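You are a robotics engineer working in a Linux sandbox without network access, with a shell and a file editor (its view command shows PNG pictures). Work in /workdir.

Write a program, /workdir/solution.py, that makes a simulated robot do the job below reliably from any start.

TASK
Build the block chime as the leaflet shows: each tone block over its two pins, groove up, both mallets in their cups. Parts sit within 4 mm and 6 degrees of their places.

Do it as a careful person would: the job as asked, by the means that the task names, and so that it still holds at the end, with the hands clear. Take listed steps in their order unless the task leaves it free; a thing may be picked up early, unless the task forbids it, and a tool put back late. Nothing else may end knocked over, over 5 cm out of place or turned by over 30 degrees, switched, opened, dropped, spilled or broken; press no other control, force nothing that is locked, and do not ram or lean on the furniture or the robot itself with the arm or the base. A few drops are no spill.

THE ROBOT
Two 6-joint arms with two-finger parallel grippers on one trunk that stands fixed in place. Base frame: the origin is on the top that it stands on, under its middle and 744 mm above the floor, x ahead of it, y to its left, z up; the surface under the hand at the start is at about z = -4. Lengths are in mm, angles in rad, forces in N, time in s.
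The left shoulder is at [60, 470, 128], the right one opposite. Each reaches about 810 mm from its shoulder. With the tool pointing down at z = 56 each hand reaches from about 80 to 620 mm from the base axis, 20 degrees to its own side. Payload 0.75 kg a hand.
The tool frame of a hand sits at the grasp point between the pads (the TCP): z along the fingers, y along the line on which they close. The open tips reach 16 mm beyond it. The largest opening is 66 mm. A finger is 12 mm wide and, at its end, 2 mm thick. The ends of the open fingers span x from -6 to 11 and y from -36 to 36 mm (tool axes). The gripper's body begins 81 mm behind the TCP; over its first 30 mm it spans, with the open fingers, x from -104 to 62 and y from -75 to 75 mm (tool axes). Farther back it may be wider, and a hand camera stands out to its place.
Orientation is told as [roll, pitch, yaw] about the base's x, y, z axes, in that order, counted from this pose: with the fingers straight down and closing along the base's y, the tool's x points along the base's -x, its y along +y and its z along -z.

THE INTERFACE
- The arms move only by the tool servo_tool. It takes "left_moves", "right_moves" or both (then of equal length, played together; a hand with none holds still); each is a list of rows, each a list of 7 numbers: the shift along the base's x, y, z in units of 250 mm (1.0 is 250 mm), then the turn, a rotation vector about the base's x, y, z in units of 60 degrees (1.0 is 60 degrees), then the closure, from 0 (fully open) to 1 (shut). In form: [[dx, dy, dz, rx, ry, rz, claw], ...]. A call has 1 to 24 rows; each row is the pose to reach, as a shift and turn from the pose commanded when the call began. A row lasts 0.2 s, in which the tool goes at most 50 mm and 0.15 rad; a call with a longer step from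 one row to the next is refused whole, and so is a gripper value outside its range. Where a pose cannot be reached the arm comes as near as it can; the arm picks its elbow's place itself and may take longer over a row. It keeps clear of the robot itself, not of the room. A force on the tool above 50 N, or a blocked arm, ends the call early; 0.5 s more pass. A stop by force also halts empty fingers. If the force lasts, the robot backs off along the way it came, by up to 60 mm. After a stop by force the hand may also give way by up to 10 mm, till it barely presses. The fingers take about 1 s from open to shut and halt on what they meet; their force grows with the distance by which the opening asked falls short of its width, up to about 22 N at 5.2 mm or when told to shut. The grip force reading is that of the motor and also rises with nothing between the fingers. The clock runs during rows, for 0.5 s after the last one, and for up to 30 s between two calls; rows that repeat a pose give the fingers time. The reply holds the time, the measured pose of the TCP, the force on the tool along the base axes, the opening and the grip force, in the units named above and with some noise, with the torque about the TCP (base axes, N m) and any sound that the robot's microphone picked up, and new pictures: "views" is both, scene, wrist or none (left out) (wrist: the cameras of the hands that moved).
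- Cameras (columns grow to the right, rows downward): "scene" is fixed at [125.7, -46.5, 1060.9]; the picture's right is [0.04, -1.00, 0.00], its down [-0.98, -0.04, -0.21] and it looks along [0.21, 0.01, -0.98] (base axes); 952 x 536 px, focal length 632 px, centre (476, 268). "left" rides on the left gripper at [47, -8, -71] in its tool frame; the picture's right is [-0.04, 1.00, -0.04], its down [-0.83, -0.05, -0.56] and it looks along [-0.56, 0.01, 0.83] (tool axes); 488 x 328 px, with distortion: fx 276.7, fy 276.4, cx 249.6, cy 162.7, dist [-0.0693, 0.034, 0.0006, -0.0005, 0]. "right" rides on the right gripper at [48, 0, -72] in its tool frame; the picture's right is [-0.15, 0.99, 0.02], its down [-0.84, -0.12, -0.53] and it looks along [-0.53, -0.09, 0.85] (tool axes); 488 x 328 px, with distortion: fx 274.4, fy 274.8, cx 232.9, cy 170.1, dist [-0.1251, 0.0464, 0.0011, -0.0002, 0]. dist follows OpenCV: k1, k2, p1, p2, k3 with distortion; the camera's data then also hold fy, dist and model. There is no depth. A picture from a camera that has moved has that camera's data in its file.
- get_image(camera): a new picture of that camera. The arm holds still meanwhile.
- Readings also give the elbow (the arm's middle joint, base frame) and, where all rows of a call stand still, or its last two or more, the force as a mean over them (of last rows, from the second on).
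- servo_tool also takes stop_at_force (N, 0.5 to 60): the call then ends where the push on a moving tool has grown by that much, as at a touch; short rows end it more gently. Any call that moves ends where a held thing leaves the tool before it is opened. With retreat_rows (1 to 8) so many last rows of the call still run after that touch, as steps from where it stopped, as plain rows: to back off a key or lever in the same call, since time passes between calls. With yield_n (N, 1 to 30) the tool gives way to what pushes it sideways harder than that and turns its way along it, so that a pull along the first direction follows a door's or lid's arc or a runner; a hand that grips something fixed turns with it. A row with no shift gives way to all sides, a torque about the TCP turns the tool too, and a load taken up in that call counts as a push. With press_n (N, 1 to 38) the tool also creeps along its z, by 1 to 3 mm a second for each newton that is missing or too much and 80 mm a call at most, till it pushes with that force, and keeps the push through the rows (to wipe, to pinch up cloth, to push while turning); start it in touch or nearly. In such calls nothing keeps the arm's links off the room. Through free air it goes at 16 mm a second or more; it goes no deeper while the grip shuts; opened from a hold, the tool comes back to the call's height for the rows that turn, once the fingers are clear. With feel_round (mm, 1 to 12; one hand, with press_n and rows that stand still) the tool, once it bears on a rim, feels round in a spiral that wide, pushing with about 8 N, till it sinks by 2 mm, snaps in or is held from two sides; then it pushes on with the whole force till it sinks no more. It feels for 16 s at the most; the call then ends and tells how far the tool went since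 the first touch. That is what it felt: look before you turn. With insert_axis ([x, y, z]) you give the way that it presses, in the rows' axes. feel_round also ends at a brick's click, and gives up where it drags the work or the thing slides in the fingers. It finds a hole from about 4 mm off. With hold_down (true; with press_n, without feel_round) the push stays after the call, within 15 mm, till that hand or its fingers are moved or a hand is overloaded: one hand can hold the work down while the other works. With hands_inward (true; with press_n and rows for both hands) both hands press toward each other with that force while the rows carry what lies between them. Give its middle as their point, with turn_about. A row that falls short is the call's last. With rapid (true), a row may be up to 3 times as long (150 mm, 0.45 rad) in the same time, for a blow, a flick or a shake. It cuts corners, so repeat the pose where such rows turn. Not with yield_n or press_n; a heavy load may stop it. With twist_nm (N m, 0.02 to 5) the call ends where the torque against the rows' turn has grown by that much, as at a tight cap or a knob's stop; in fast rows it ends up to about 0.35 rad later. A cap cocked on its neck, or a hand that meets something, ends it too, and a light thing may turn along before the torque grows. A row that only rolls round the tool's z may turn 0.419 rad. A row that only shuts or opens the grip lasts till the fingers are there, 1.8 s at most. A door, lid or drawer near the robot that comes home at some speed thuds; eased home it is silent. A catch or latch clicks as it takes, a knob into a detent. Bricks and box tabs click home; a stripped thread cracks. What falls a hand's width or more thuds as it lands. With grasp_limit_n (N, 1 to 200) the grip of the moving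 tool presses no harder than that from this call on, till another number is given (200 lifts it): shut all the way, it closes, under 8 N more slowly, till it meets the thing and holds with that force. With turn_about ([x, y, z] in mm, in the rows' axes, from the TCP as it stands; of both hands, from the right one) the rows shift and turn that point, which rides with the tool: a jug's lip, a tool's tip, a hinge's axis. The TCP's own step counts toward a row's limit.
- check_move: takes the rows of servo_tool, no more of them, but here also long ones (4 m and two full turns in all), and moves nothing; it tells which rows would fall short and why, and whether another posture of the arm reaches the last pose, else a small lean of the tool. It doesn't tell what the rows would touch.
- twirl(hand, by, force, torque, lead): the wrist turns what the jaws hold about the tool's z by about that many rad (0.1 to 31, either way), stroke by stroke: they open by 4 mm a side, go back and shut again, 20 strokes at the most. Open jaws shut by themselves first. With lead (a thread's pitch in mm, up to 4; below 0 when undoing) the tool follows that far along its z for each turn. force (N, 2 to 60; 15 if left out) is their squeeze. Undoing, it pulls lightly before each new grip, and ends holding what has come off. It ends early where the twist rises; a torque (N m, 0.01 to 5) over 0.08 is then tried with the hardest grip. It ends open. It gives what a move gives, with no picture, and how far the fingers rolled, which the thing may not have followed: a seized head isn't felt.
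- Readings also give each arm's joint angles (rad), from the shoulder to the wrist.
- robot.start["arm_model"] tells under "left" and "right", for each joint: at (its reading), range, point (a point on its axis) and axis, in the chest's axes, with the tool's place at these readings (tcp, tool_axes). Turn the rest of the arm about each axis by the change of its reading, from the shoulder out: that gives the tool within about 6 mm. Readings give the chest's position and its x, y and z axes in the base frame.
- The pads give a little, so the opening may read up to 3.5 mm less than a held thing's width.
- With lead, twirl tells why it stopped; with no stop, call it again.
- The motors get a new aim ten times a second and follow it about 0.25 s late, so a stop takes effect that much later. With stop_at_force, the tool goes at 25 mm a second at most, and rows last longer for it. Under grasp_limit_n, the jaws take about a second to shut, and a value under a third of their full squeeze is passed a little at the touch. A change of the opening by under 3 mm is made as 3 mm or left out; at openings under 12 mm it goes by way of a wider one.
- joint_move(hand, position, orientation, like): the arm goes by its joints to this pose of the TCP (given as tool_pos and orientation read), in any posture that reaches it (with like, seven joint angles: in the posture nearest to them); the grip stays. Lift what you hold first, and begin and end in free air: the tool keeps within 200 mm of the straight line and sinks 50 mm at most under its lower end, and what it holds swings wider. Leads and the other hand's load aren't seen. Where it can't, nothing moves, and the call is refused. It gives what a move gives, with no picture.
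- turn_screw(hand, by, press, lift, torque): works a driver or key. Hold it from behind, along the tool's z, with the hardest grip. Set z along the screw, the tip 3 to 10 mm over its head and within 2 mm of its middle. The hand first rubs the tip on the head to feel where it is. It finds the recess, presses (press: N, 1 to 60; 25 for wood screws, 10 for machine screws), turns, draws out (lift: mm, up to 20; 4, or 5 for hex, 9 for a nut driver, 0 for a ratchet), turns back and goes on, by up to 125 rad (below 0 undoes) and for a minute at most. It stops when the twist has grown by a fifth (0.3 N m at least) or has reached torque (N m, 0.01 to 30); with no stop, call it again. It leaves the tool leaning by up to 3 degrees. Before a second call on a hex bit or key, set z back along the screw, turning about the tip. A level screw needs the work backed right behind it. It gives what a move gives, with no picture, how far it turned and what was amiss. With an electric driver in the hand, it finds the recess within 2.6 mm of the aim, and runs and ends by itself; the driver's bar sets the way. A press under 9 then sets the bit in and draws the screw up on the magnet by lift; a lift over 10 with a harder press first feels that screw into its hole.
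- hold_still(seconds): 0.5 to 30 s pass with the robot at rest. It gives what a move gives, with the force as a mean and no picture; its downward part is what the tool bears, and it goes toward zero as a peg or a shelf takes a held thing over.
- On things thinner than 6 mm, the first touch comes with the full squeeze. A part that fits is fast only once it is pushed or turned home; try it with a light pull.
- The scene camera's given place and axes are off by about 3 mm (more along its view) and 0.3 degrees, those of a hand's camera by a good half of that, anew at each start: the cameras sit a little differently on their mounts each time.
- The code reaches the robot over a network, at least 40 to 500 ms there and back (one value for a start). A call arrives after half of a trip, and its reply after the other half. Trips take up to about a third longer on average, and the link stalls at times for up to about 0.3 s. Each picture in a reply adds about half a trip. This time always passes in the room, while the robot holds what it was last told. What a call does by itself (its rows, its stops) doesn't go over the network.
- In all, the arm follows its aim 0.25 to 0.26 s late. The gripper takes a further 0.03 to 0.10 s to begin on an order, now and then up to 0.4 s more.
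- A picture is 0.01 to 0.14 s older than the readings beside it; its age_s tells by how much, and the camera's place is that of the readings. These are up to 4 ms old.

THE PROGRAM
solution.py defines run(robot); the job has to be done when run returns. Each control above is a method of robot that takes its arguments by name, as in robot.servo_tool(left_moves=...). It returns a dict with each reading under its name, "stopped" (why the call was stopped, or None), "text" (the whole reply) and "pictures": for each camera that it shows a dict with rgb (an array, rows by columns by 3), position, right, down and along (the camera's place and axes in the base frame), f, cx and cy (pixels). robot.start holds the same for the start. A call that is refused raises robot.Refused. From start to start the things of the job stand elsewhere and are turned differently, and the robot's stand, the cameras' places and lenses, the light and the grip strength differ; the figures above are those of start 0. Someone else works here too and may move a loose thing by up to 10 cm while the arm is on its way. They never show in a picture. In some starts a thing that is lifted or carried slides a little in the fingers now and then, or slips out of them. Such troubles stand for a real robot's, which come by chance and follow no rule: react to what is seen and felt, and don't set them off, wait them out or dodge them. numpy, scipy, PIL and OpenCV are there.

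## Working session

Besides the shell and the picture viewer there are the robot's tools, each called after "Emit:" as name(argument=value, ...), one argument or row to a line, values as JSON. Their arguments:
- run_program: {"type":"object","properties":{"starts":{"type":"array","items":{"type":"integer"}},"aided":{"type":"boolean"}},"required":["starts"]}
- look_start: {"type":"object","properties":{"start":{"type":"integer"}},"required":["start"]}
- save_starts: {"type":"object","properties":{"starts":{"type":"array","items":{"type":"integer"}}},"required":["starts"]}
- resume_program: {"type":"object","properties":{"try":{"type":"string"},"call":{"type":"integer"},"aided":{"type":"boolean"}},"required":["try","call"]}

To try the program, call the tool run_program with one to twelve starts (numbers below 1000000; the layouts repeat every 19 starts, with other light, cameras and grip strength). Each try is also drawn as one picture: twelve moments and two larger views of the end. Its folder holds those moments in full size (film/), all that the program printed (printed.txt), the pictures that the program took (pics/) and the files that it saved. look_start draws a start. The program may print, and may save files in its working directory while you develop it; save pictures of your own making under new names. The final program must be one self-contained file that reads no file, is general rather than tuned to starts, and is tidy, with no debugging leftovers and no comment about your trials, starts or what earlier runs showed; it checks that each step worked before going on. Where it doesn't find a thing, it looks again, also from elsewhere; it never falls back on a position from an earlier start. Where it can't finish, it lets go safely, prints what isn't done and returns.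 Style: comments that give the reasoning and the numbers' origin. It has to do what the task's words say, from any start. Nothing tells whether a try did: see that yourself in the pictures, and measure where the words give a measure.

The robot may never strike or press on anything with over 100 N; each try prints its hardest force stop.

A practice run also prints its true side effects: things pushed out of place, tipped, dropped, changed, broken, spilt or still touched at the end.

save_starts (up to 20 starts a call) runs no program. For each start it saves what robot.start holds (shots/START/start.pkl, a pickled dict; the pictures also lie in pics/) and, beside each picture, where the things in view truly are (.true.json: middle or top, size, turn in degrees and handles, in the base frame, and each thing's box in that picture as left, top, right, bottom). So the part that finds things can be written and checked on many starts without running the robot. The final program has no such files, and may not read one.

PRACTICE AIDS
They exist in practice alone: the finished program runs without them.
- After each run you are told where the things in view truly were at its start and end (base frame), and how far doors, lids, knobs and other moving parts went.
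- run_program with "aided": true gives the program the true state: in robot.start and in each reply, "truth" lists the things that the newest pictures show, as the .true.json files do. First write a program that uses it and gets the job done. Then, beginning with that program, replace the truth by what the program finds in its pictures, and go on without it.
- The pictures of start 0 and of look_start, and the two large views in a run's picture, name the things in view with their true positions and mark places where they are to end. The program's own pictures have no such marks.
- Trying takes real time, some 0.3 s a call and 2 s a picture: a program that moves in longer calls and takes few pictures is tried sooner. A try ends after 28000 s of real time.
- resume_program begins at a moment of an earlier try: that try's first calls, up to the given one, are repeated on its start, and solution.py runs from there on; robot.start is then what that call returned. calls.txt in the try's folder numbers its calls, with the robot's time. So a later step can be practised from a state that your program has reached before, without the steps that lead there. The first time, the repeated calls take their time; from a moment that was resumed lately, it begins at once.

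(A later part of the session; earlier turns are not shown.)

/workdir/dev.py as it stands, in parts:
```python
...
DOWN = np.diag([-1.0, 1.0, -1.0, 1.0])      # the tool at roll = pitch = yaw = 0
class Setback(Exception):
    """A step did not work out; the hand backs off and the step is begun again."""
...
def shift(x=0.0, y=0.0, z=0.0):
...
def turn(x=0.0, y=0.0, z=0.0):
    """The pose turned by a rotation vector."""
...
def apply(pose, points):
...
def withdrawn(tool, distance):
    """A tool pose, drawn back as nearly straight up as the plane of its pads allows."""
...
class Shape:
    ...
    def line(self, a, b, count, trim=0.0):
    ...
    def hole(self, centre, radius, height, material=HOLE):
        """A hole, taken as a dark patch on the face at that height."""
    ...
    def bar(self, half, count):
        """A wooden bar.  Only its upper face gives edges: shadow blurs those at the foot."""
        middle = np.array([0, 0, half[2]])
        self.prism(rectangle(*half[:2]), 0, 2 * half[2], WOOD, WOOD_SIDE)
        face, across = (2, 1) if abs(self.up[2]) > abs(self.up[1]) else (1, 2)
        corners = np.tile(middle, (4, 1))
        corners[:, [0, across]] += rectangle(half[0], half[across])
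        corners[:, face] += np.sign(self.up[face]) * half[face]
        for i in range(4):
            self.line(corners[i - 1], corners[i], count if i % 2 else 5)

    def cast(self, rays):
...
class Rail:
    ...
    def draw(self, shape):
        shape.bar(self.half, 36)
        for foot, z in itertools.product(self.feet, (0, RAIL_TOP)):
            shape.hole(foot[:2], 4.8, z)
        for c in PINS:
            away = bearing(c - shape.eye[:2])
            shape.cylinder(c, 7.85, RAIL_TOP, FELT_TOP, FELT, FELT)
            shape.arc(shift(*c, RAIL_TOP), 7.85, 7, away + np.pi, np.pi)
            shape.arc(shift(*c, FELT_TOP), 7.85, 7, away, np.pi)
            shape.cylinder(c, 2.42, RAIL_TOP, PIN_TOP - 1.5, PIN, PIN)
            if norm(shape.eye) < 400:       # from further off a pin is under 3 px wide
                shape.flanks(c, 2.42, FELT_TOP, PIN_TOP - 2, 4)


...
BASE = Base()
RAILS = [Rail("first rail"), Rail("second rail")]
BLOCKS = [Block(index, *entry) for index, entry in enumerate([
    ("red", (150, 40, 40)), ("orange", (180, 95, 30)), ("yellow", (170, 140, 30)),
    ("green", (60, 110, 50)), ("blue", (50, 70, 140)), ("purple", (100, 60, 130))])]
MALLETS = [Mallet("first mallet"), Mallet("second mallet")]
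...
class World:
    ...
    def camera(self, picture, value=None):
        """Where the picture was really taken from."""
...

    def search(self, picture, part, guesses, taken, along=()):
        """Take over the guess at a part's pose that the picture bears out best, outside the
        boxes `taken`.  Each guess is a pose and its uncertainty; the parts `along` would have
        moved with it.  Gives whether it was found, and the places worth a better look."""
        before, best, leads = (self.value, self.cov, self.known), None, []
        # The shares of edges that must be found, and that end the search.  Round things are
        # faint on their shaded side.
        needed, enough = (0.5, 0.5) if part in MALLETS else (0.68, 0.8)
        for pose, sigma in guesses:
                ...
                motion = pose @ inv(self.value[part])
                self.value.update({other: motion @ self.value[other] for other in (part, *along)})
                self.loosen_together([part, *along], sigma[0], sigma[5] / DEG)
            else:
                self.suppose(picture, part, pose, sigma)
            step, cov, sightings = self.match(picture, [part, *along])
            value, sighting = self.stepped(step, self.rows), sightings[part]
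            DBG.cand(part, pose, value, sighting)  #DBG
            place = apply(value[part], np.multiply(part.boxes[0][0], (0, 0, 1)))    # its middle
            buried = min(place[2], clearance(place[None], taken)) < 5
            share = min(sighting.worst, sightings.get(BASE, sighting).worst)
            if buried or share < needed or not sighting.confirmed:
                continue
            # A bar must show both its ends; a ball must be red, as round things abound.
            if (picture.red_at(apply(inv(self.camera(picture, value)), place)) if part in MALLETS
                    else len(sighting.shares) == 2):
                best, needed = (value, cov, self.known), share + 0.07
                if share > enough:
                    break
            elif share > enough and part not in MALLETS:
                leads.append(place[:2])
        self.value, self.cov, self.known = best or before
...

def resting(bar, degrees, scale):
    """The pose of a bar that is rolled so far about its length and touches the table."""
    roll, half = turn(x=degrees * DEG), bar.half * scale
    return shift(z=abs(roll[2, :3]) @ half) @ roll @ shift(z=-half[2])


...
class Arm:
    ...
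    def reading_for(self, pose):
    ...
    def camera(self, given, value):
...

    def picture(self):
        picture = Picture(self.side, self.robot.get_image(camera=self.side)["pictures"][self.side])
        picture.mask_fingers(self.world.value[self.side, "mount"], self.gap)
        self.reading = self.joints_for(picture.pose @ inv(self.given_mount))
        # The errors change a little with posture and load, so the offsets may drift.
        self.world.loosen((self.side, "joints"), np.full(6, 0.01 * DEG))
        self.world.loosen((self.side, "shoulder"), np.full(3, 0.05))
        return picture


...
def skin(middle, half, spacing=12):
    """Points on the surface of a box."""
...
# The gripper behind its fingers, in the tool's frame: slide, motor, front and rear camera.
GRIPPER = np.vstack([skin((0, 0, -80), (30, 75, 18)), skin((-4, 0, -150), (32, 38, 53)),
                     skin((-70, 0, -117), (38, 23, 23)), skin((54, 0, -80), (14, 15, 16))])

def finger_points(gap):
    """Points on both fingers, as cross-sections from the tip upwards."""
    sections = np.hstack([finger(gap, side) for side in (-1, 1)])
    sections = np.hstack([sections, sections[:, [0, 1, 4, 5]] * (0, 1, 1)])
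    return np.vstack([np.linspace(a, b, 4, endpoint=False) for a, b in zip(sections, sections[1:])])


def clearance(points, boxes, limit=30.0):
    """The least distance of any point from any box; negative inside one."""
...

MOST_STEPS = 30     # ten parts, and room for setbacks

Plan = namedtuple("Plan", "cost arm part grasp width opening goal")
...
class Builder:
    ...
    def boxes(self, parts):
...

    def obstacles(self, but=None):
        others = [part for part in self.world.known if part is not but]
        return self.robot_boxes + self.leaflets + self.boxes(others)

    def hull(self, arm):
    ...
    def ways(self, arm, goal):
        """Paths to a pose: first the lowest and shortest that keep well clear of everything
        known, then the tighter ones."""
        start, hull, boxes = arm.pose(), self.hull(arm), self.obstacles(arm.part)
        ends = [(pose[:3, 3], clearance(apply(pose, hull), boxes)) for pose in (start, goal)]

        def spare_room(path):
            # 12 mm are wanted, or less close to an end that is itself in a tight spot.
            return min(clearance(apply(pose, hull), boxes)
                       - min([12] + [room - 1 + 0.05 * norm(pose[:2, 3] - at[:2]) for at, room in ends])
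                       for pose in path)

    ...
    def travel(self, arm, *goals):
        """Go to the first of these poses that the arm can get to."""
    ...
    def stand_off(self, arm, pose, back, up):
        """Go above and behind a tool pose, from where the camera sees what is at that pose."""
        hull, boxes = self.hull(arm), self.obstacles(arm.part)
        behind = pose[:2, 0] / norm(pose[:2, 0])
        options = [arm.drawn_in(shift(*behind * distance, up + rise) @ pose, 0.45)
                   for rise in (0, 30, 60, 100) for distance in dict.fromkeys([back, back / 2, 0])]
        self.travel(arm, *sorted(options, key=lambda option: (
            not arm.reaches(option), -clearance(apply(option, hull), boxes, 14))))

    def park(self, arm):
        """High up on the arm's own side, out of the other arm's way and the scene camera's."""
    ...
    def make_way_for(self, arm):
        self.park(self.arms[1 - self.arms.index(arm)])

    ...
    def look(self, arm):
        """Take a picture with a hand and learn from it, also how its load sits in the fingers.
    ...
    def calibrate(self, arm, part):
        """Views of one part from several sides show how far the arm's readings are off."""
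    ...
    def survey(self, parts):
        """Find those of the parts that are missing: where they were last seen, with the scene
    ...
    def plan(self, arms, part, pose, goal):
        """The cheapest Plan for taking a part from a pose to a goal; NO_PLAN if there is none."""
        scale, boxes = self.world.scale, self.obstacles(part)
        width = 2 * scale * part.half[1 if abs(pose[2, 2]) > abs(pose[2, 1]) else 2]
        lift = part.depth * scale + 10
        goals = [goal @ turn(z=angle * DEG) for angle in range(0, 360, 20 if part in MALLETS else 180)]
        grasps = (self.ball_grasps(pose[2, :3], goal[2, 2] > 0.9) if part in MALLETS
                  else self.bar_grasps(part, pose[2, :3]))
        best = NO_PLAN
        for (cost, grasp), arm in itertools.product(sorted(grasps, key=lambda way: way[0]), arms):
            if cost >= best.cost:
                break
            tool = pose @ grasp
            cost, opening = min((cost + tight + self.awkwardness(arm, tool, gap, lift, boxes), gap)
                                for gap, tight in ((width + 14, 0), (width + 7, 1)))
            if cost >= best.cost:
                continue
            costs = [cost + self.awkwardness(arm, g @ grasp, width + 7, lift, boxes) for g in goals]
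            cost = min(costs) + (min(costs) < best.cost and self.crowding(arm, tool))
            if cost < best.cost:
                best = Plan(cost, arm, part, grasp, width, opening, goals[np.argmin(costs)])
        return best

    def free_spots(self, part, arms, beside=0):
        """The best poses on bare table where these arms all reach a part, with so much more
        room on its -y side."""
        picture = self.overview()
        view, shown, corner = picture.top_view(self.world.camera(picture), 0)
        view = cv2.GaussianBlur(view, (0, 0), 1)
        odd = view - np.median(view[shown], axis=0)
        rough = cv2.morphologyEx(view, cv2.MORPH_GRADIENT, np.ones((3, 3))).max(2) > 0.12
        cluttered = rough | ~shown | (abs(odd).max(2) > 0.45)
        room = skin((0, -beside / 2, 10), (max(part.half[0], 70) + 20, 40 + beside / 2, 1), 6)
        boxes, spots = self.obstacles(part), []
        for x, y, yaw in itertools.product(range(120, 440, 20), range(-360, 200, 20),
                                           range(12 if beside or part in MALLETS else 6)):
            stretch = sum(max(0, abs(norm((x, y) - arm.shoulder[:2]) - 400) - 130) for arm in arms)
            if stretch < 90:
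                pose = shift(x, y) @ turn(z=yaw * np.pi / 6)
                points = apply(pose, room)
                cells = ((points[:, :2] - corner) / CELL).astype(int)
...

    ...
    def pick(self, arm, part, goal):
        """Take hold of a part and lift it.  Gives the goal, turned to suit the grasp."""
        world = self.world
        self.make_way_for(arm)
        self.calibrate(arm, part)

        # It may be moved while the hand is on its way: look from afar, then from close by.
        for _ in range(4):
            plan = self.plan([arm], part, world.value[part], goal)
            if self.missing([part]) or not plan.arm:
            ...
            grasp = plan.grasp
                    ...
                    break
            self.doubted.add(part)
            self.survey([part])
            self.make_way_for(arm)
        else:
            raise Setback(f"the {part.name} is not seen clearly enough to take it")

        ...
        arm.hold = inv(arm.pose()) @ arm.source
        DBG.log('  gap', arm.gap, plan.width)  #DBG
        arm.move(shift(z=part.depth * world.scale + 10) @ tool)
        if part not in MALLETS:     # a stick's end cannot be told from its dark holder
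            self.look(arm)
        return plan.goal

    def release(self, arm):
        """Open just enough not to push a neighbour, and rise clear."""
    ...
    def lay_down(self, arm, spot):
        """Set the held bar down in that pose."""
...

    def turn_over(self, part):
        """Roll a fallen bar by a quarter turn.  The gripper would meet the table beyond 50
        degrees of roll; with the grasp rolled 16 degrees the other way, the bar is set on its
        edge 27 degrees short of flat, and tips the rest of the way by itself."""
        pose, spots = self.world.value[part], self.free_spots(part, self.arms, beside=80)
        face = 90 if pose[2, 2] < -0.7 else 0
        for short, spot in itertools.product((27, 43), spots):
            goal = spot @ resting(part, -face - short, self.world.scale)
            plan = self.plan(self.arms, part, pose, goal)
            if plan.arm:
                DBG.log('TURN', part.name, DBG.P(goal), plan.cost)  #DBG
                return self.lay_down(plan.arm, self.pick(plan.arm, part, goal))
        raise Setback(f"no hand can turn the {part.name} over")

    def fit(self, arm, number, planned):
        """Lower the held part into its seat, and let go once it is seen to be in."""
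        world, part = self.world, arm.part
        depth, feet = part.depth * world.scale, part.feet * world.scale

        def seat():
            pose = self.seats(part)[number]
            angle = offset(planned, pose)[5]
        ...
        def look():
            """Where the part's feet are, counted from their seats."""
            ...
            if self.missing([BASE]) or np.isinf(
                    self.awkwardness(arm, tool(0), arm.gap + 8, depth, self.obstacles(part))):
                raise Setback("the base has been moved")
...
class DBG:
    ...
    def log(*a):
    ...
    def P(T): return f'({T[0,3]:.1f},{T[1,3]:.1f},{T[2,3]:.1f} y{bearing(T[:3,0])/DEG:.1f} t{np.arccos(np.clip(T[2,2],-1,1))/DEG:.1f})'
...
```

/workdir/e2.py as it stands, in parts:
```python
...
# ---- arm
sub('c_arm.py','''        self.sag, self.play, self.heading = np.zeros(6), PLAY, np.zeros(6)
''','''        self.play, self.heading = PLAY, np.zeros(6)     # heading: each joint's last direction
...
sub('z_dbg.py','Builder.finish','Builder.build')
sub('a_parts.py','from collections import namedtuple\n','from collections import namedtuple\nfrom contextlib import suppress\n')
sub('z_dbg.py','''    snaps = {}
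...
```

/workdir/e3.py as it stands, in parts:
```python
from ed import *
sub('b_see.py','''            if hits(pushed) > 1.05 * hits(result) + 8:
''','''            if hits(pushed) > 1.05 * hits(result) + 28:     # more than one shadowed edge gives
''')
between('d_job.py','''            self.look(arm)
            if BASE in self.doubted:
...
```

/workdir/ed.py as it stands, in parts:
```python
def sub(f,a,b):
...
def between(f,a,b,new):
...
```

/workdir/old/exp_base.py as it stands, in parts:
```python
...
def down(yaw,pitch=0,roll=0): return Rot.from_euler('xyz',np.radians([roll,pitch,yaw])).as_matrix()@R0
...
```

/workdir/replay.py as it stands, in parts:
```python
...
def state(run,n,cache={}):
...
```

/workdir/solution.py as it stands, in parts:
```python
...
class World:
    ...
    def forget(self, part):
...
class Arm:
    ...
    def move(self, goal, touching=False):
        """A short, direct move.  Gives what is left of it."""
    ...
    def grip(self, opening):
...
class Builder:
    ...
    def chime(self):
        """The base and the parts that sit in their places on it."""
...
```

View /workdir/v/m1.png

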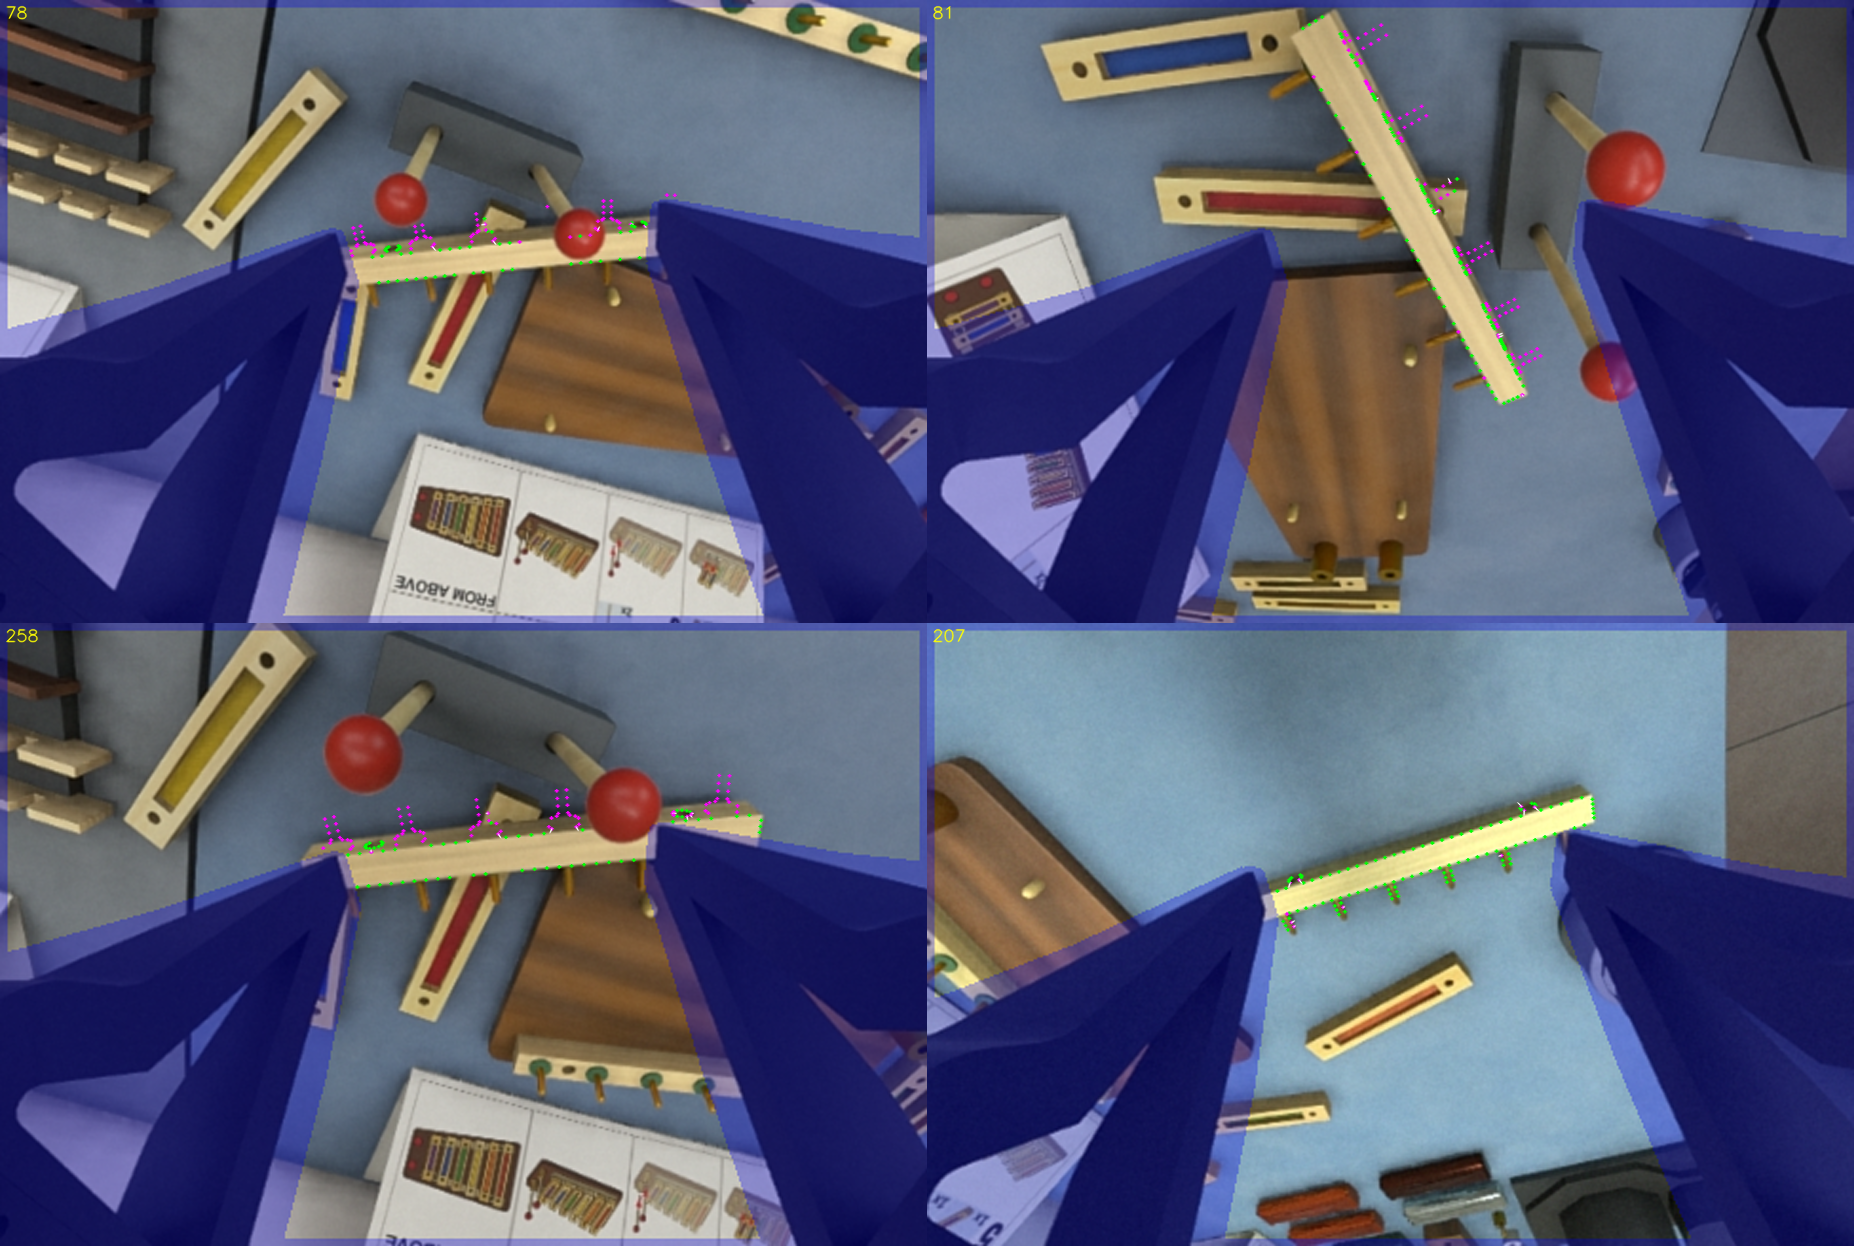

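```bash
cd /workdir && export OMP_NUM_THREADS=1 && cp -r src old/src_022 && grep -n 'obstacles(' src/d_job.py && python - <<'E'
from ed import *
import re
sub('a_parts.py', '''        for i in range(4):
            self.line(corners[i - 1], corners[i], count if i % 2 else 5)
''', '''        at_ends = 5 if self.up[2] > 0.7 else 10     # only its top has further marks to go by
        for i in range(4):
            self.line(corners[i - 1], corners[i], count if i % 2 else at_ends)
''')
sub('a_parts.py', '''            shape.hole(foot[:2], 4.8, z)
''', '''            shape.hole(foot[:2], 4.8, z)
        pin = PIN if shape.up[2] > 0.7 else BRASS   # lying, they show boldly against the table
''')
sub('a_parts.py', '''PIN_TOP - 1.5, PIN, PIN)''', '''PIN_TOP - 1.5, pin, pin)''')
sub('b_see.py', '''            place = apply(value[part], np.multiply(part.boxes[0][0], (0, 0, 1)))    # its middle
            buried = min(place[2], clearance(place[None], taken)) < 5
            share = min(sighting.worst, sightings.get(BASE, sighting).worst)
            if buried or share < needed or not sighting.confirmed:
                continue
''', '''            place = middle_of(part, value)
            buried = min(place[2], clearance(place[None], taken)) < 5
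            share = min(sighting.worst, sightings.get(BASE, sighting).worst)
            if (share < needed or not sighting.confirmed or buried
                    or self.mistaken(picture, part, value)):
                continue
''')
sub('b_see.py', '''    def search(self, picture, part, guesses''', '''    def mistaken(self, picture, part, value):
        """Whether a like part on the same line of sight would account for the same edges."""
        place = middle_of(part, value)
        sight = place - self.camera(picture, value)[:3, 3]
        return any(norm(np.cross(middle_of(other, value) - place, sight)) < 10 * norm(sight)
                   and (part in MALLETS or abs(value[other][:3, 0] @ value[part][:3, 0]) > 0.98)
                   for other in self.known if other is not part and type(other) is type(part))

    def search(self, picture, part, guesses''')
sub('b_see.py', '''def resting(bar''', '''def middle_of(part, value):
    return apply(value[part], (0, 0, 0 if part in MALLETS else part.half[2]))


def resting(bar''')
between('c_arm.py', 'GRIPPER = np.vstack', '\n\ndef finger_points', '''GRIPPER_BOXES = [((0, 0, -80), (30, 75, 18)), ((-4, 0, -150), (32, 38, 53)),
                 ((-70, 0, -117), (38, 23, 23)), ((54, 0, -80), (14, 15, 16))]
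GRIPPER = np.vstack([skin(*box) for box in GRIPPER_BOXES])
''')
sub('c_arm.py', '''    def picture(self):''', '''    def boxes(self):
        """The room that the hand takes up."""
        sections, tool = finger_points(self.gap), self.pose()
        slices = [np.vstack(pair) for pair in zip(sections, sections[1:])]
        fingers = [((each.min(0) + each.max(0)) / 2, np.ptp(each, axis=0) / 2) for each in slices]
        return [(tool @ shift(*middle), np.array(half)) for middle, half in GRIPPER_BOXES + fingers]

    def picture(self):''')
sub('d_job.py', '''    def obstacles(self, but=None):
        others = [part for part in self.world.known if part is not but]
        return self.robot_boxes + self.leaflets + self.boxes(others)
''', '''    def other(self, arm):
        return self.arms[1 - self.arms.index(arm)]

    def obstacles(self, arm, but):
        """What an arm must keep clear of.  The other hand makes way unless it holds a part."""
        others = [part for part in self.world.known if part is not but]
        hand = self.other(arm).boxes() if self.other(arm).part else []
        return self.robot_boxes + self.leaflets + self.boxes(others) + hand
''')
s=open('src/d_job.py').read()
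s=s.replace('self.obstacles(arm.part)','self.obstacles(arm, arm.part)');open('src/d_job.py','w').write(s)
sub('d_job.py', 'self.park(self.arms[1 - self.arms.index(arm)])', 'self.park(self.other(arm))')
sub('d_job.py', '''        scale, boxes = self.world.scale, self.obstacles(part)
''', '''        scale, obstacles = self.world.scale, {arm: self.obstacles(arm, part) for arm in arms}
''')
sub('d_job.py', '''            tool = pose @ grasp
            cost, opening''', '''            tool, boxes = pose @ grasp, obstacles[arm]
            cost, opening''')
sub('d_job.py', 'depth, self.obstacles(part))', 'depth, self.obstacles(arm, part))')
sub('d_job.py', 'boxes, spots = self.obstacles(part), []', 'boxes, spots = self.obstacles(arms[0], part), []')
sub('d_job.py', '''    def free_spots(self, part, arms, beside=0):
        """The best poses on bare table where these arms all reach a part, with so much more
        room on its -y side."""''', '''    def free_spots(self, part, arms):
        """The best poses on bare table where these arms all reach a part."""''')
sub('d_job.py', 'skin((0, -beside / 2, 10), (max(part.half[0], 70) + 20, 40 + beside / 2, 1), 6)', 'skin((0, 0, 10), (max(part.half[0], 70) + 20, 40, 1), 6)')
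sub('d_job.py', '12 if beside or part in MALLETS', '12 if part in MALLETS')
sub('d_job.py', 'shift(*behind * distance, up + rise) @ pose, 0.45)', 'shift(*behind * distance) @ withdrawn(pose, up + rise), 0.45)')
sub('d_job.py', '''        """Take hold of a part and lift it.  Gives the goal, turned to suit the grasp."""
        world = self.world
        self.make_way_for(arm)
        self.calibrate(arm, part)

        # It may be moved while the hand is on its way: look from afar, then from close by.
        for _ in range(4):
''', '''        """Take hold of a part, where it lies or from the other hand, and lift it.  Gives the
        goal, turned to suit the grasp."""
        world, giver = self.world, self.other(arm)
        self.calibrate(arm, part)

        # It may be moved while the hand is on its way: look from afar, then from close by.
        for _ in range(4):
            if not giver.part:
                self.make_way_for(arm)
''')
sub('d_job.py', '''            self.doubted.add(part)
            self.survey([part])
            self.make_way_for(arm)
''', '''            if not giver.part:
                self.doubted.add(part)
                self.survey([part])
''')
sub('d_job.py', '''        DBG.log('  gap', arm.gap, plan.width)  #DBG
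''', '''        DBG.log('  gap', arm.gap, plan.width)  #DBG
        if giver.part:
            arm.source = plan.goal
            self.release(giver)
            self.park(giver)
''')
between('d_job.py', '    def turn_over(', '    def fit(', '''    def turn_over(self, part):
        """Roll a fallen bar by a quarter turn: one hand holds it out, rolled about half of the
        way, and the other takes it by its other two faces and lays it down."""
        pose, scale = self.world.value[part], self.world.scale
        face = 90 if pose[2, 2] < -0.7 else 0
        offer = min((self.plan([arm], part, pose,
                               HANDOVER @ turn(z=way) @ resting(part, face + 40, scale))
                     for arm, way in zip(self.arms, (np.pi, 0))), key=lambda plan: plan.cost)
        if not offer.arm:
            raise Setback(f"no hand can turn the {part.name} over")
        giver, taker = offer.arm, self.other(offer.arm)
        self.calibrate(taker, BASE)
        spot = min((spot @ resting(part, face, scale) for spot in self.free_spots(part, self.arms)),
                   key=lambda spot: self.plan([taker], part, offer.goal, spot).cost // 4)
        DBG.log('TURN', part.name, giver.side, offer.cost, DBG.P(spot))  #DBG
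        offered = self.pick(giver, part, offer.goal)
        self.travel(giver, offered @ inv(giver.hold))
        self.look(giver)
        self.lay_down(taker, self.pick(taker, part, spot))

''')
sub('d_job.py', '''
MOST_STEPS =''', '''HANDOVER = shift(300, 0, 180)       # in free air, midway between the arms
MOST_STEPS =''')
E
cat > t4.py <<'E'
import replay,dev,time
from dev import *
b,pic=replay.state('022:4',207);w=b.world
for sc in (.92,1.08):
 w.value['scale'][0]=sc
 for p in (RAILS[0],BLOCKS[0],BLOCKS[5]):
  for roll in p.rolls[1:]:
   for k in (0,1):
    old=w.value[p];pose=w.value[p]=shift(200,-120)@turn(z=1.4)@resting(p,roll,sc);face=90*(roll==180);t0=time.time()
    g,t=b.arms[k],b.arms[1-k];o=b.plan([g],p,pose,HANDOVER@turn(z=(np.pi,0)[k])@resting(p,face+40,sc))
    if not o.arm: print('no offer');continue
    r=g.reading;g.reading=g.reading_for(o.goal@o.grasp);g.part=p;g.gap=o.width
    pl=b.plan([t],p,o.goal,shift(200,-120)@turn(z=1.4)@resting(p,face,sc))
    print(sc,p.name,roll,g.side,round(o.cost,1),DBG.P(o.grasp@DOWN),'|',round(pl.cost,1),pl.arm and (DBG.P(pl.grasp@DOWN),round(clearance(apply(o.goal@pl.grasp,np.vstack([GRIPPER,*finger_points(pl.opening)])),g.boxes()))),f'{time.time()-t0:.1f}s')
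    g.part=None;g.reading=r;w.value[p]=old
E
python build.py dev; python t4.py
```

```text
80:    def obstacles(self, but=None):
94:        start, hull, boxes = arm.pose(), self.hull(arm), self.obstacles(arm.part)
141:        hull, boxes = self.hull(arm), self.obstacles(arm.part)
375:        scale, boxes = self.world.scale, self.obstacles(part)
406:        boxes, spots = self.obstacles(part), []
514:        length, boxes = STICK_LENGTH * self.world.scale, self.obstacles(arm.part)
528:        part, boxes = arm.part, self.obstacles(arm.part)
587:                    self.awkwardness(arm, tool(0), arm.gap + 8, depth, self.obstacles(part))):
0.92 first rail 90 right 0.6 (0.0,11.3,8.7 y0.0 t90.0) | 7.6 ('(-43.6,0.0,21.0 y180.0 t25.0)', 14) 0.3s
0.92 first rail 90 left 1.9 (2.8,12.0,8.7 y-10.0 t90.0) | 6.0 ('(-41.8,0.0,21.0 y0.0 t18.0)', 18) 0.2s
0.92 red block 90 right 6.3 (-30.7,12.8,8.2 y18.0 t90.0) | 8.6 ('(54.3,-0.0,20.8 y180.0 t10.0)', 30) 0.5s
0.92 red block 90 left 8.4 (53.8,12.5,8.2 y-8.0 t90.0) | 6.1 ('(-30.7,0.0,21.0 y0.0 t18.0)', 30) 0.3s
0.92 red block 180 right 6.6 (-30.7,0.0,-4.6 y0.0 t162.0) | 8.4 ('(54.3,12.6,8.2 y170.0 t90.0)', 30) 0.5s
0.92 red block 180 left 8.3 (54.3,0.0,-4.4 y-180.0 t170.0) | 9.9 ('(-66.7,-11.8,8.2 y0.0 t90.0)', 30) 0.7s
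0.92 purple block 90 right 8.1 (-35.9,11.8,8.2 y180.0 t90.0) | 11.4 ('(51.4,-0.0,21.0 y180.0 t18.0)', 30) 0.9s
0.92 purple block 90 left 11.7 (51.4,12.8,8.2 y162.0 t90.0) | 8.3 ('(-38.7,0.0,20.8 y0.0 t10.0)', 30) 0.6s
0.92 purple block 180 right 8.3 (-38.7,0.0,-4.4 y0.0 t170.0) | 25.8 ('(33.1,-15.2,3.8 y-9.6 t105.8)', 10) 1.6s
0.92 purple block 180 left 11.7 (51.4,0.0,-4.6 y-180.0 t162.0) | 8.3 ('(-35.9,11.8,8.2 y0.0 t90.0)', 30) 0.6s
1.08 first rail 90 right 0.6 (0.0,9.7,10.3 y0.0 t90.0) | 7.1 ('(86.5,-0.0,20.0 y180.0 t0.0)', 27) 0.3s
1.08 first rail 90 left 1.9 (2.8,10.5,10.3 y-10.0 t90.0) | 6.0 ('(-48.2,0.0,21.0 y0.0 t18.0)', 23) 0.2s
1.08 red block 90 right 6.0 (-32.5,11.0,9.6 y-172.0 t90.0) | 8.4 ('(63.3,-0.0,20.8 y180.0 t10.0)', 30) 0.5s
1.08 red block 90 left 8.4 (62.7,11.0,9.6 y-8.0 t90.0) | 6.0 ('(-35.2,0.0,21.0 y0.0 t18.0)', 30) 0.3s
1.08 red block 180 right 6.0 (-35.2,0.0,-1.8 y0.0 t162.0) | 21.1 ('(55.6,-14.0,5.6 y-17.3 t105.2)', 17) 1.5s
1.08 red block 180 left 8.3 (63.3,0.0,-1.5 y-180.0 t170.0) | 8.8 ('(-60.5,-10.4,9.6 y180.0 t90.0)', 30) 0.6s
1.08 purple block 90 right 7.4 (-28.1,11.4,9.6 y26.0 t90.0) | 10.5 ('(49.2,-0.0,21.0 y180.0 t26.0)', 30) 0.8s
1.08 purple block 90 left 10.7 (49.2,11.4,9.6 y154.0 t90.0) | 7.7 ('(-42.2,0.0,20.0 y0.0 t0.0)', 30) 0.5s
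1.08 purple block 180 right 7.5 (-42.2,-0.0,-0.8 y-180.0 t180.0) | 10.4 ('(57.3,11.1,9.6 y170.0 t90.0)', 30) 0.7s
1.08 purple block 180 left 11.2 (49.2,0.0,-1.8 y-180.0 t154.0) | 11.0 ('(-42.2,-10.4,9.6 y180.0 t90.0)', 30) 0.9s
```

```bash
cd /workdir && export OMP_NUM_THREADS=1 && cat > s_drop.py <<'E'

# practice only: let parts fall or lie wrongly on purpose, to exercise the recovery
MOST_STEPS = 45
DROPS = globals().get('DROPS') or {1: 'seat', 2: 'side', 3: 'flip', 4: 'seat', 6: 'over', 7: 'side'}
_fit = Builder.fit
def roll_on(self, giver, part, face):
    sc = self.world.scale; taker = self.other(giver)
    spot = self.free_spots(part, self.arms)[0] @ resting(part, face, sc)
    self.calibrate(taker, BASE); self.park(taker)
    o = HANDOVER @ turn(z=0 if giver.side == 'right' else np.pi) @ resting(part, face - 40, sc)
    if giver.part: o = min((o @ turn(z=w) for w in (0, np.pi)), key=lambda g: abs(giver.reading_for(g @ inv(giver.hold))[5]))
    else: o = self.pick(giver, part, o)
    self.travel(giver, o @ inv(giver.hold)); self.look(giver)
    self.lay_down(taker, self.pick(taker, part, spot))
def fit(self, arm, number, planned):
    part = arm.part; how = DROPS.pop(len(self.chime()) - 1, None)
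    if how is None: return _fit(self, arm, number, planned)
    DBG.log('SABOTAGE', part.name, how)
    if how in ('side', 'flip'):
        roll_on(self, arm, part, 90)
        if how == 'flip': roll_on(self, arm, part, 180)
        self.world.forget(part); self.doubted.add(part)
    else:
        off = shift(7, 9, part.depth + 14) @ turn(z=.06) if how == 'seat' else shift(20, 30, 50) @ turn(z=.5)
        self.travel(arm, planned @ off @ inv(arm.hold))
        arm.grip(40); arm.move(shift(z=50) @ arm.pose()); arm.grip(0)
    raise Setback('dropped on purpose ' + part.name)
Builder.fit = fit
E
python build.py dev; cat s_drop.py >> solution.py; python -c "import solution"
```

```text
(no output)
```

Emit:
run_program(
  starts=[4,9],
  aided=true,
)

```text
start 4: the program ran to its end; ended at 1086 s after 622 calls; force stops 0; side effects: none; picture: runs/023_start4/film.png
truly, at the start (base frame, mm): chime base middle [423.0, -117.0, 13.0], turned -89.0 degrees; pinned rail middle [124.0, -122.0, 13.0], turned -148.0 degrees; pinned rail middle [183.0, -259.0, 13.0], turned -169.0 degrees; red grooved tone block middle [558.0, -445.0, 0.0], turned 123.0 degrees; orange grooved tone block middle [203.0, 15.0, 0.0], turned 15.0 degrees; yellow grooved tone block middle [231.0, -508.0, 0.0], turned -45.0 degrees; green grooved tone block middle [371.0, 114.0, 0.0], turned -9.0 degrees; blue grooved tone block middle [373.0, -419.0, 0.0], turned -24.0 degrees; purple grooved tone block middle [509.0, 149.0, 0.0], turned 107.0 degrees; mallet middle [252.0, -340.0, 64.0], turned -88.0 degrees; mallet middle [254.0, -402.0, 64.0], turned -88.0 degrees; slim copper foil packet middle [418.0, 308.0, 2.0], turned 2.0 degrees; slim dark foil packet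 middle [248.0, 301.0, 2.0], turned 2.0 degrees; leaflet middle [638.0, -119.0, 117.0], turned -88.0 degrees; slim copper foil packet middle [415.0, 388.0, 2.0], turned 2.0 degrees; slim silver foil packet middle [245.0, 381.0, 2.0], turned 2.0 degrees
truly, at the end (base frame, mm): chime base middle [423.0, -116.0, 13.0], turned -89.0 degrees; pinned rail middle [476.0, -101.0, 28.0], turned -96.0 degrees; pinned rail middle [139.0, 210.0, 1.0], turned -3.0 degrees; red grooved tone block middle [558.0, -445.0, 0.0], turned 123.0 degrees; orange grooved tone block middle [203.0, 15.0, 0.0], turned 15.0 degrees; yellow grooved tone block middle [231.0, -508.0, 0.0], turned -45.0 degrees; green grooved tone block middle [371.0, 114.0, 0.0], turned -9.0 degrees; blue grooved tone block middle [373.0, -419.0, 0.0], turned -24.0 degrees; purple grooved tone block middle [509.0, 149.0, 0.0], turned 107.0 degrees; mallet middle [252.0, -340.0, 64.0], turned -88.0 degrees; mallet middle [254.0, -402.0, 64.0], turned -88.0 degrees; short divider middle [262.0, -649.0, 11.0], turned -88.0 degrees; short divider middle [296.0, -648.0, 11.0], turned -88.0 degrees; short divider middle [330.0, -646.0, 11.0], turned -88.0 degrees; press beam middle [278.0, 558.0, 3.0], turned -88.0 degrees; press base middle [393.0, 562.0, 90.0], turned -88.0 degrees
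Not done: first rail, red block, orange block, yellow block, green block, blue block, purple block, first mallet, second mallet.  Last trouble: the first rail is not where the right hand can take it.
[622] END calls 622 pics 115 real s 854.16 cpu 99.00

start 9: the program ran to its end; ended at 1058 s after 739 calls; force stops 0; side effects: chime orange is still touched; picture: runs/023_start9/film.png
truly, at the start (base frame, mm): chime base middle [378.0, -102.0, 22.0], turned 100.0 degrees; pinned rail middle [173.0, 4.0, 22.0], turned 89.0 degrees; pinned rail middle [106.0, -196.0, 22.0], turned 104.0 degrees; red grooved tone block middle [392.0, -312.0, 8.0], turned 2.0 degrees; orange grooved tone block middle [388.0, 163.0, 8.0], turned 5.0 degrees; yellow grooved tone block middle [349.0, -488.0, 8.0], turned -22.0 degrees; green grooved tone block middle [417.0, 118.0, 8.0], turned -171.0 degrees; blue grooved tone block middle [462.0, -387.0, 8.0], turned -170.0 degrees; purple grooved tone block middle [563.0, 219.0, 8.0], turned -7.0 degrees; mallet middle [267.0, -316.0, 77.0], turned -85.0 degrees; mallet middle [273.0, -385.0, 77.0], turned -85.0 degrees; slim dark foil packet middle [229.0, 320.0, 9.0], turned 5.0 degrees; slim copper foil packet middle [398.0, 335.0, 9.0], turned 5.0 degrees; leaflet middle [635.0, -65.0, 135.0], turned -86.0 degrees; slim silver foil packet middle [222.0, 399.0, 9.0], turned 5.0 degrees; slim copper foil packet middle [391.0, 414.0, 9.0], turned 5.0 degrees
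truly, at the end (base frame, mm): chime base middle [378.0, -102.0, 22.0], turned 100.0 degrees; pinned rail middle [438.0, -108.0, 39.0], turned 107.0 degrees; pinned rail middle [322.0, -128.0, 39.0], turned 92.0 degrees; red grooved tone block middle [398.0, -224.0, 48.0], turned 10.0 degrees; orange grooved tone block middle [304.0, 3.0, 195.0], turned 2.0 degrees; yellow grooved tone block middle [349.0, -488.0, 8.0], turned -22.0 degrees; green grooved tone block middle [417.0, 118.0, 8.0], turned -171.0 degrees; blue grooved tone block middle [462.0, -387.0, 8.0], turned -170.0 degrees; purple grooved tone block middle [563.0, 219.0, 8.0], turned -7.0 degrees; mallet middle [267.0, -316.0, 77.0], turned -85.0 degrees; mallet middle [273.0, -385.0, 77.0], turned -85.0 degrees; press base middle [361.0, 587.0, 97.0], turned -85.0 degrees; slim copper foil packet middle [391.0, 414.0, 9.0], turned 5.0 degrees; press beam middle [246.0, 577.0, 9.0], turned -85.0 degrees; slim silver foil packet middle [222.0, 399.0, 9.0], turned 5.0 degrees; wing nut middle [175.0, 473.0, 10.0], turned -85.0 degrees
Not done: orange block, yellow block, green block, blue block, purple block, first mallet, second mallet.  Last trouble: the right arm found no way.
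[739] END calls 739 pics 115 real s 826.51 cpu 94.68
```

```bash
cd /workdir && N=34 ./rep 023 'SABOT|PICK|PLACED|RELAY' | cut -c1-105
```

```text
== 023_start4 1 placed; Not done: first rail, red block, orange block, yellow block, green block, blue bl
[50] PICK second rail right (125.5,-121.9,0.0 y31.6 t0.0) cost 0.32 grasp (0.0,0.0,20.0 y0.0 t0.0) open 3
[89] PLACED second rail (477.3,-100.4,15.0 y84.1 t0.3) [-0.6 -0.41 0.23 -0.15 -0.45 0.38] True
[89] PICK first rail right (185.2,-258.5,0.0 y11.0 t0.1) cost 0.54 grasp (0.0,0.0,20.0 y0.0 t0.0) open 33
[102] SABOTAGE first rail seat
[108] SETBACK dropped on purpose first rail
[137] TURN first rail right 10.27 (160.0,-120.0,0.0 y30.0 t0.0)
[137] PICK first rail right (319.7,-103.6,9.7 y98.5 t90.0) cost 10.70 grasp (0.0,10.7,9.3 y180.0 t90.0) o
[159] PICK first rail left (301.6,-3.7,184.0 y-179.2 t41.3) cost 11.92 grasp (-39.4,-3.8,22.7 y180.0 t16.
[163] SETBACK the first rail is not where the left hand can take it
[192] TURN first rail right 0.45 (140.0,120.0,0.0 y0.0 t0.0)
[192] PICK first rail right (118.6,-198.7,9.7 y-0.1 t90.0) cost 0.45 grasp (0.0,10.7,9.3 y180.0 t90.0) op
[213] PICK first rail left (297.4,-4.0,176.7 y-179.5 t43.6) cost 6.81 grasp (-46.1,0.0,21.0 y180.0 t25.0)
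[219] SETBACK the first rail is not where the left hand can take it
[247] TURN first rail right 0.46 (140.0,120.0,0.0 y0.0 t0.0)
[247] PICK first rail right (119.1,-198.0,9.4 y-0.3 t90.1) cost 0.46 grasp (0.0,10.7,9.3 y180.0 t90.0) op
[267] PICK first rail left (296.5,3.3,172.1 y-165.6 t41.9) cost 4.47 grasp (-39.4,0.0,20.0 y180.0 t0.0) o
[271] SETBACK the first rail is not where the left hand can take it
[299] TURN first rail right 0.45 (140.0,120.0,0.0 y0.0 t0.0)
[299] PICK first rail right (118.0,-199.3,9.6 y-0.7 t90.0) cost 0.45 grasp (0.0,10.7,9.3 y180.0 t90.0) op
[319] PICK first rail left (301.3,-2.8,176.8 y-179.2 t43.6) cost 6.81 grasp (-46.1,0.0,21.0 y180.0 t25.0)
[338] SETBACK the first rail is not seen in the fingers
[370] TURN first rail left 0.47 (180.0,-100.0,0.0 y30.0 t0.0)
[370] PICK first rail left (138.1,195.6,11.7 y179.6 t89.6) cost 0.47 grasp (0.0,10.7,9.3 y0.0 t90.0) open
[388] PICK first rail right (300.3,6.2,176.1 y14.0 t37.4) cost 6.08 grasp (-44.3,0.0,21.0 y0.0 t18.0) ope
[392] SETBACK the first rail is not where the right hand can take it
[419] TURN first rail left 0.47 (180.0,-100.0,0.0 y30.0 t0.0)
[419] PICK first rail left (138.7,193.0,9.6 y178.3 t89.8) cost 0.47 grasp (0.0,10.7,9.3 y0.0 t90.0) open 
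[440] PICK first rail right (296.9,2.0,178.9 y-14.4 t37.7) cost 6.18 grasp (44.3,0.0,21.0 y0.0 t18.0) ope
[444] SETBACK the first rail is not where the right hand can take it
[471] TURN first rail left 0.47 (180.0,-100.0,0.0 y30.0 t0.0)
[471] PICK first rail left (139.0,191.0,10.4 y178.8 t89.4) cost 0.47 grasp (0.0,10.7,9.3 y0.0 t90.0) open
[489] PICK first rail right (294.3,4.9,179.8 y-14.4 t38.1) cost 6.18 grasp (44.3,0.0,21.0 y0.0 t18.0) ope
[493] SETBACK the first rail is not where the right hand can take it
[520] TURN first rail left 0.47 (180.0,-100.0,0.0 y30.0 t0.0)
== 023_start9 3 placed; Not done: orange block, yellow block, green block, blue block, purple block, firs
[44] PICK first rail right (175.9,2.9,-0.4 y89.1 t0.1) cost 0.26 grasp (0.0,0.0,20.0 y0.0 t0.0) open 35.4
[83] PLACED first rail (440.5,-110.0,17.5 y106.4 t0.2) [-0.95 -0.28 0.63 -0.98 -0.29 0.02] True
[87] PICK second rail right (107.8,-196.4,-0.3 y103.7 t0.1) cost 0.22 grasp (0.0,0.0,20.0 y0.0 t0.0) open
[101] SABOTAGE second rail seat
[106] SETBACK dropped on purpose second rail
[138] TURN second rail right 0.22 (180.0,40.0,0.0 y60.0 t0.0)
[138] PICK second rail right (246.9,-129.9,10.6 y-83.1 t90.0) cost 0.22 grasp (0.0,9.8,10.2 y180.0 t90.0)
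[157] PICK second rail left (300.4,-4.6,183.1 y179.0 t43.3) cost 6.98 grasp (-49.8,0.0,21.0 y180.0 t25.0)
[203] PICK second rail right (182.0,38.9,-0.2 y-119.9 t0.1) cost 0.20 grasp (0.0,0.0,20.0 y180.0 t0.0) op
[249] PLACED second rail (319.7,-127.6,17.2 y-87.3 t0.2) [0.37 0.01 0.29 0.65 0.02 0.78] True
[249] PICK red block right (390.9,-311.4,0.4 y2.5 t0.1) cost 0.18 grasp (0.0,0.0,20.0 y0.0 t0.0) open 41.
[262] SABOTAGE red block side
[267] PICK red block left (303.3,7.1,185.0 y-0.8 t48.9) cost 8.98 grasp (63.0,11.2,9.6 y170.0 t90.0) open
[274] SETBACK the red block is not where the left hand can take it
[296] PICK red block right (390.3,-311.2,0.5 y2.6 t0.2) cost 0.18 grasp (0.0,0.0,20.0 y0.0 t0.0) open 41.
[340] PLACED red block (395.5,-223.9,40.3 y9.9 t0.2) [-0.41 -0.25 0.02 -0.44 -0.11 0.42] True
[344] RELAY orange block (220.0,-20.0,0.0 y90.0 t0.0) 36.51 0.23 0.18
[344] PICK orange block left (383.9,163.2,-0.1 y5.4 t0.1) cost 0.23 grasp (0.0,0.0,20.0 y0.0 t0.0) open 4
[354] PICK orange block left (382.5,216.3,0.0 y9.2 t0.0) cost 0.23 grasp (0.0,0.0,20.0 y0.0 t0.0) open 41
[387] PICK orange block right (219.9,-17.7,0.2 y-89.5 t0.3) cost 0.18 grasp (0.0,0.0,20.0 y180.0 t0.0) op
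[400] SABOTAGE orange block flip
[405] PICK orange block left (301.7,10.6,189.6 y178.9 t48.1) cost 9.61 grasp (-61.5,-11.4,9.6 y-18.0 t90.
[424] SETBACK the orange block is not seen in the fingers
[490] TURN orange block left 3.34 (220.0,-20.0,0.0 y90.0 t0.0)
[502] PICK orange block left (111.5,60.1,14.3 y-90.0 t90.0) cost 3.34 grasp (-4.9,-11.4,9.6 y-18.0 t90.0)
[519] SETBACK the orange block is not seen in the fingers
[563] TURN orange block right 2.82 (220.0,-20.0,0.0 y90.0 t0.0)
[567] PICK orange block right (127.8,58.0,14.1 y-89.6 t90.3) cost 2.82 grasp (0.0,-10.4,9.6 y180.0 t90.0)
[585] SETBACK the orange block is not seen in the fingers
[686] TURN orange block right 3.02 (220.0,-20.0,0.0 y90.0 t0.0)
[690] PICK orange block right (128.5,58.1,13.3 y-89.0 t90.0) cost 3.02 grasp (0.0,-10.4,9.6 y180.0 t90.0)
[708] PICK orange block left (289.6,-3.9,191.6 y-4.7 t37.5) cost 7.08 grasp (-35.3,0.0,21.0 y0.0 t26.0) o
[712] SETBACK the orange block is not where the left hand can take it
[716] SETBACK the right arm found no way
```

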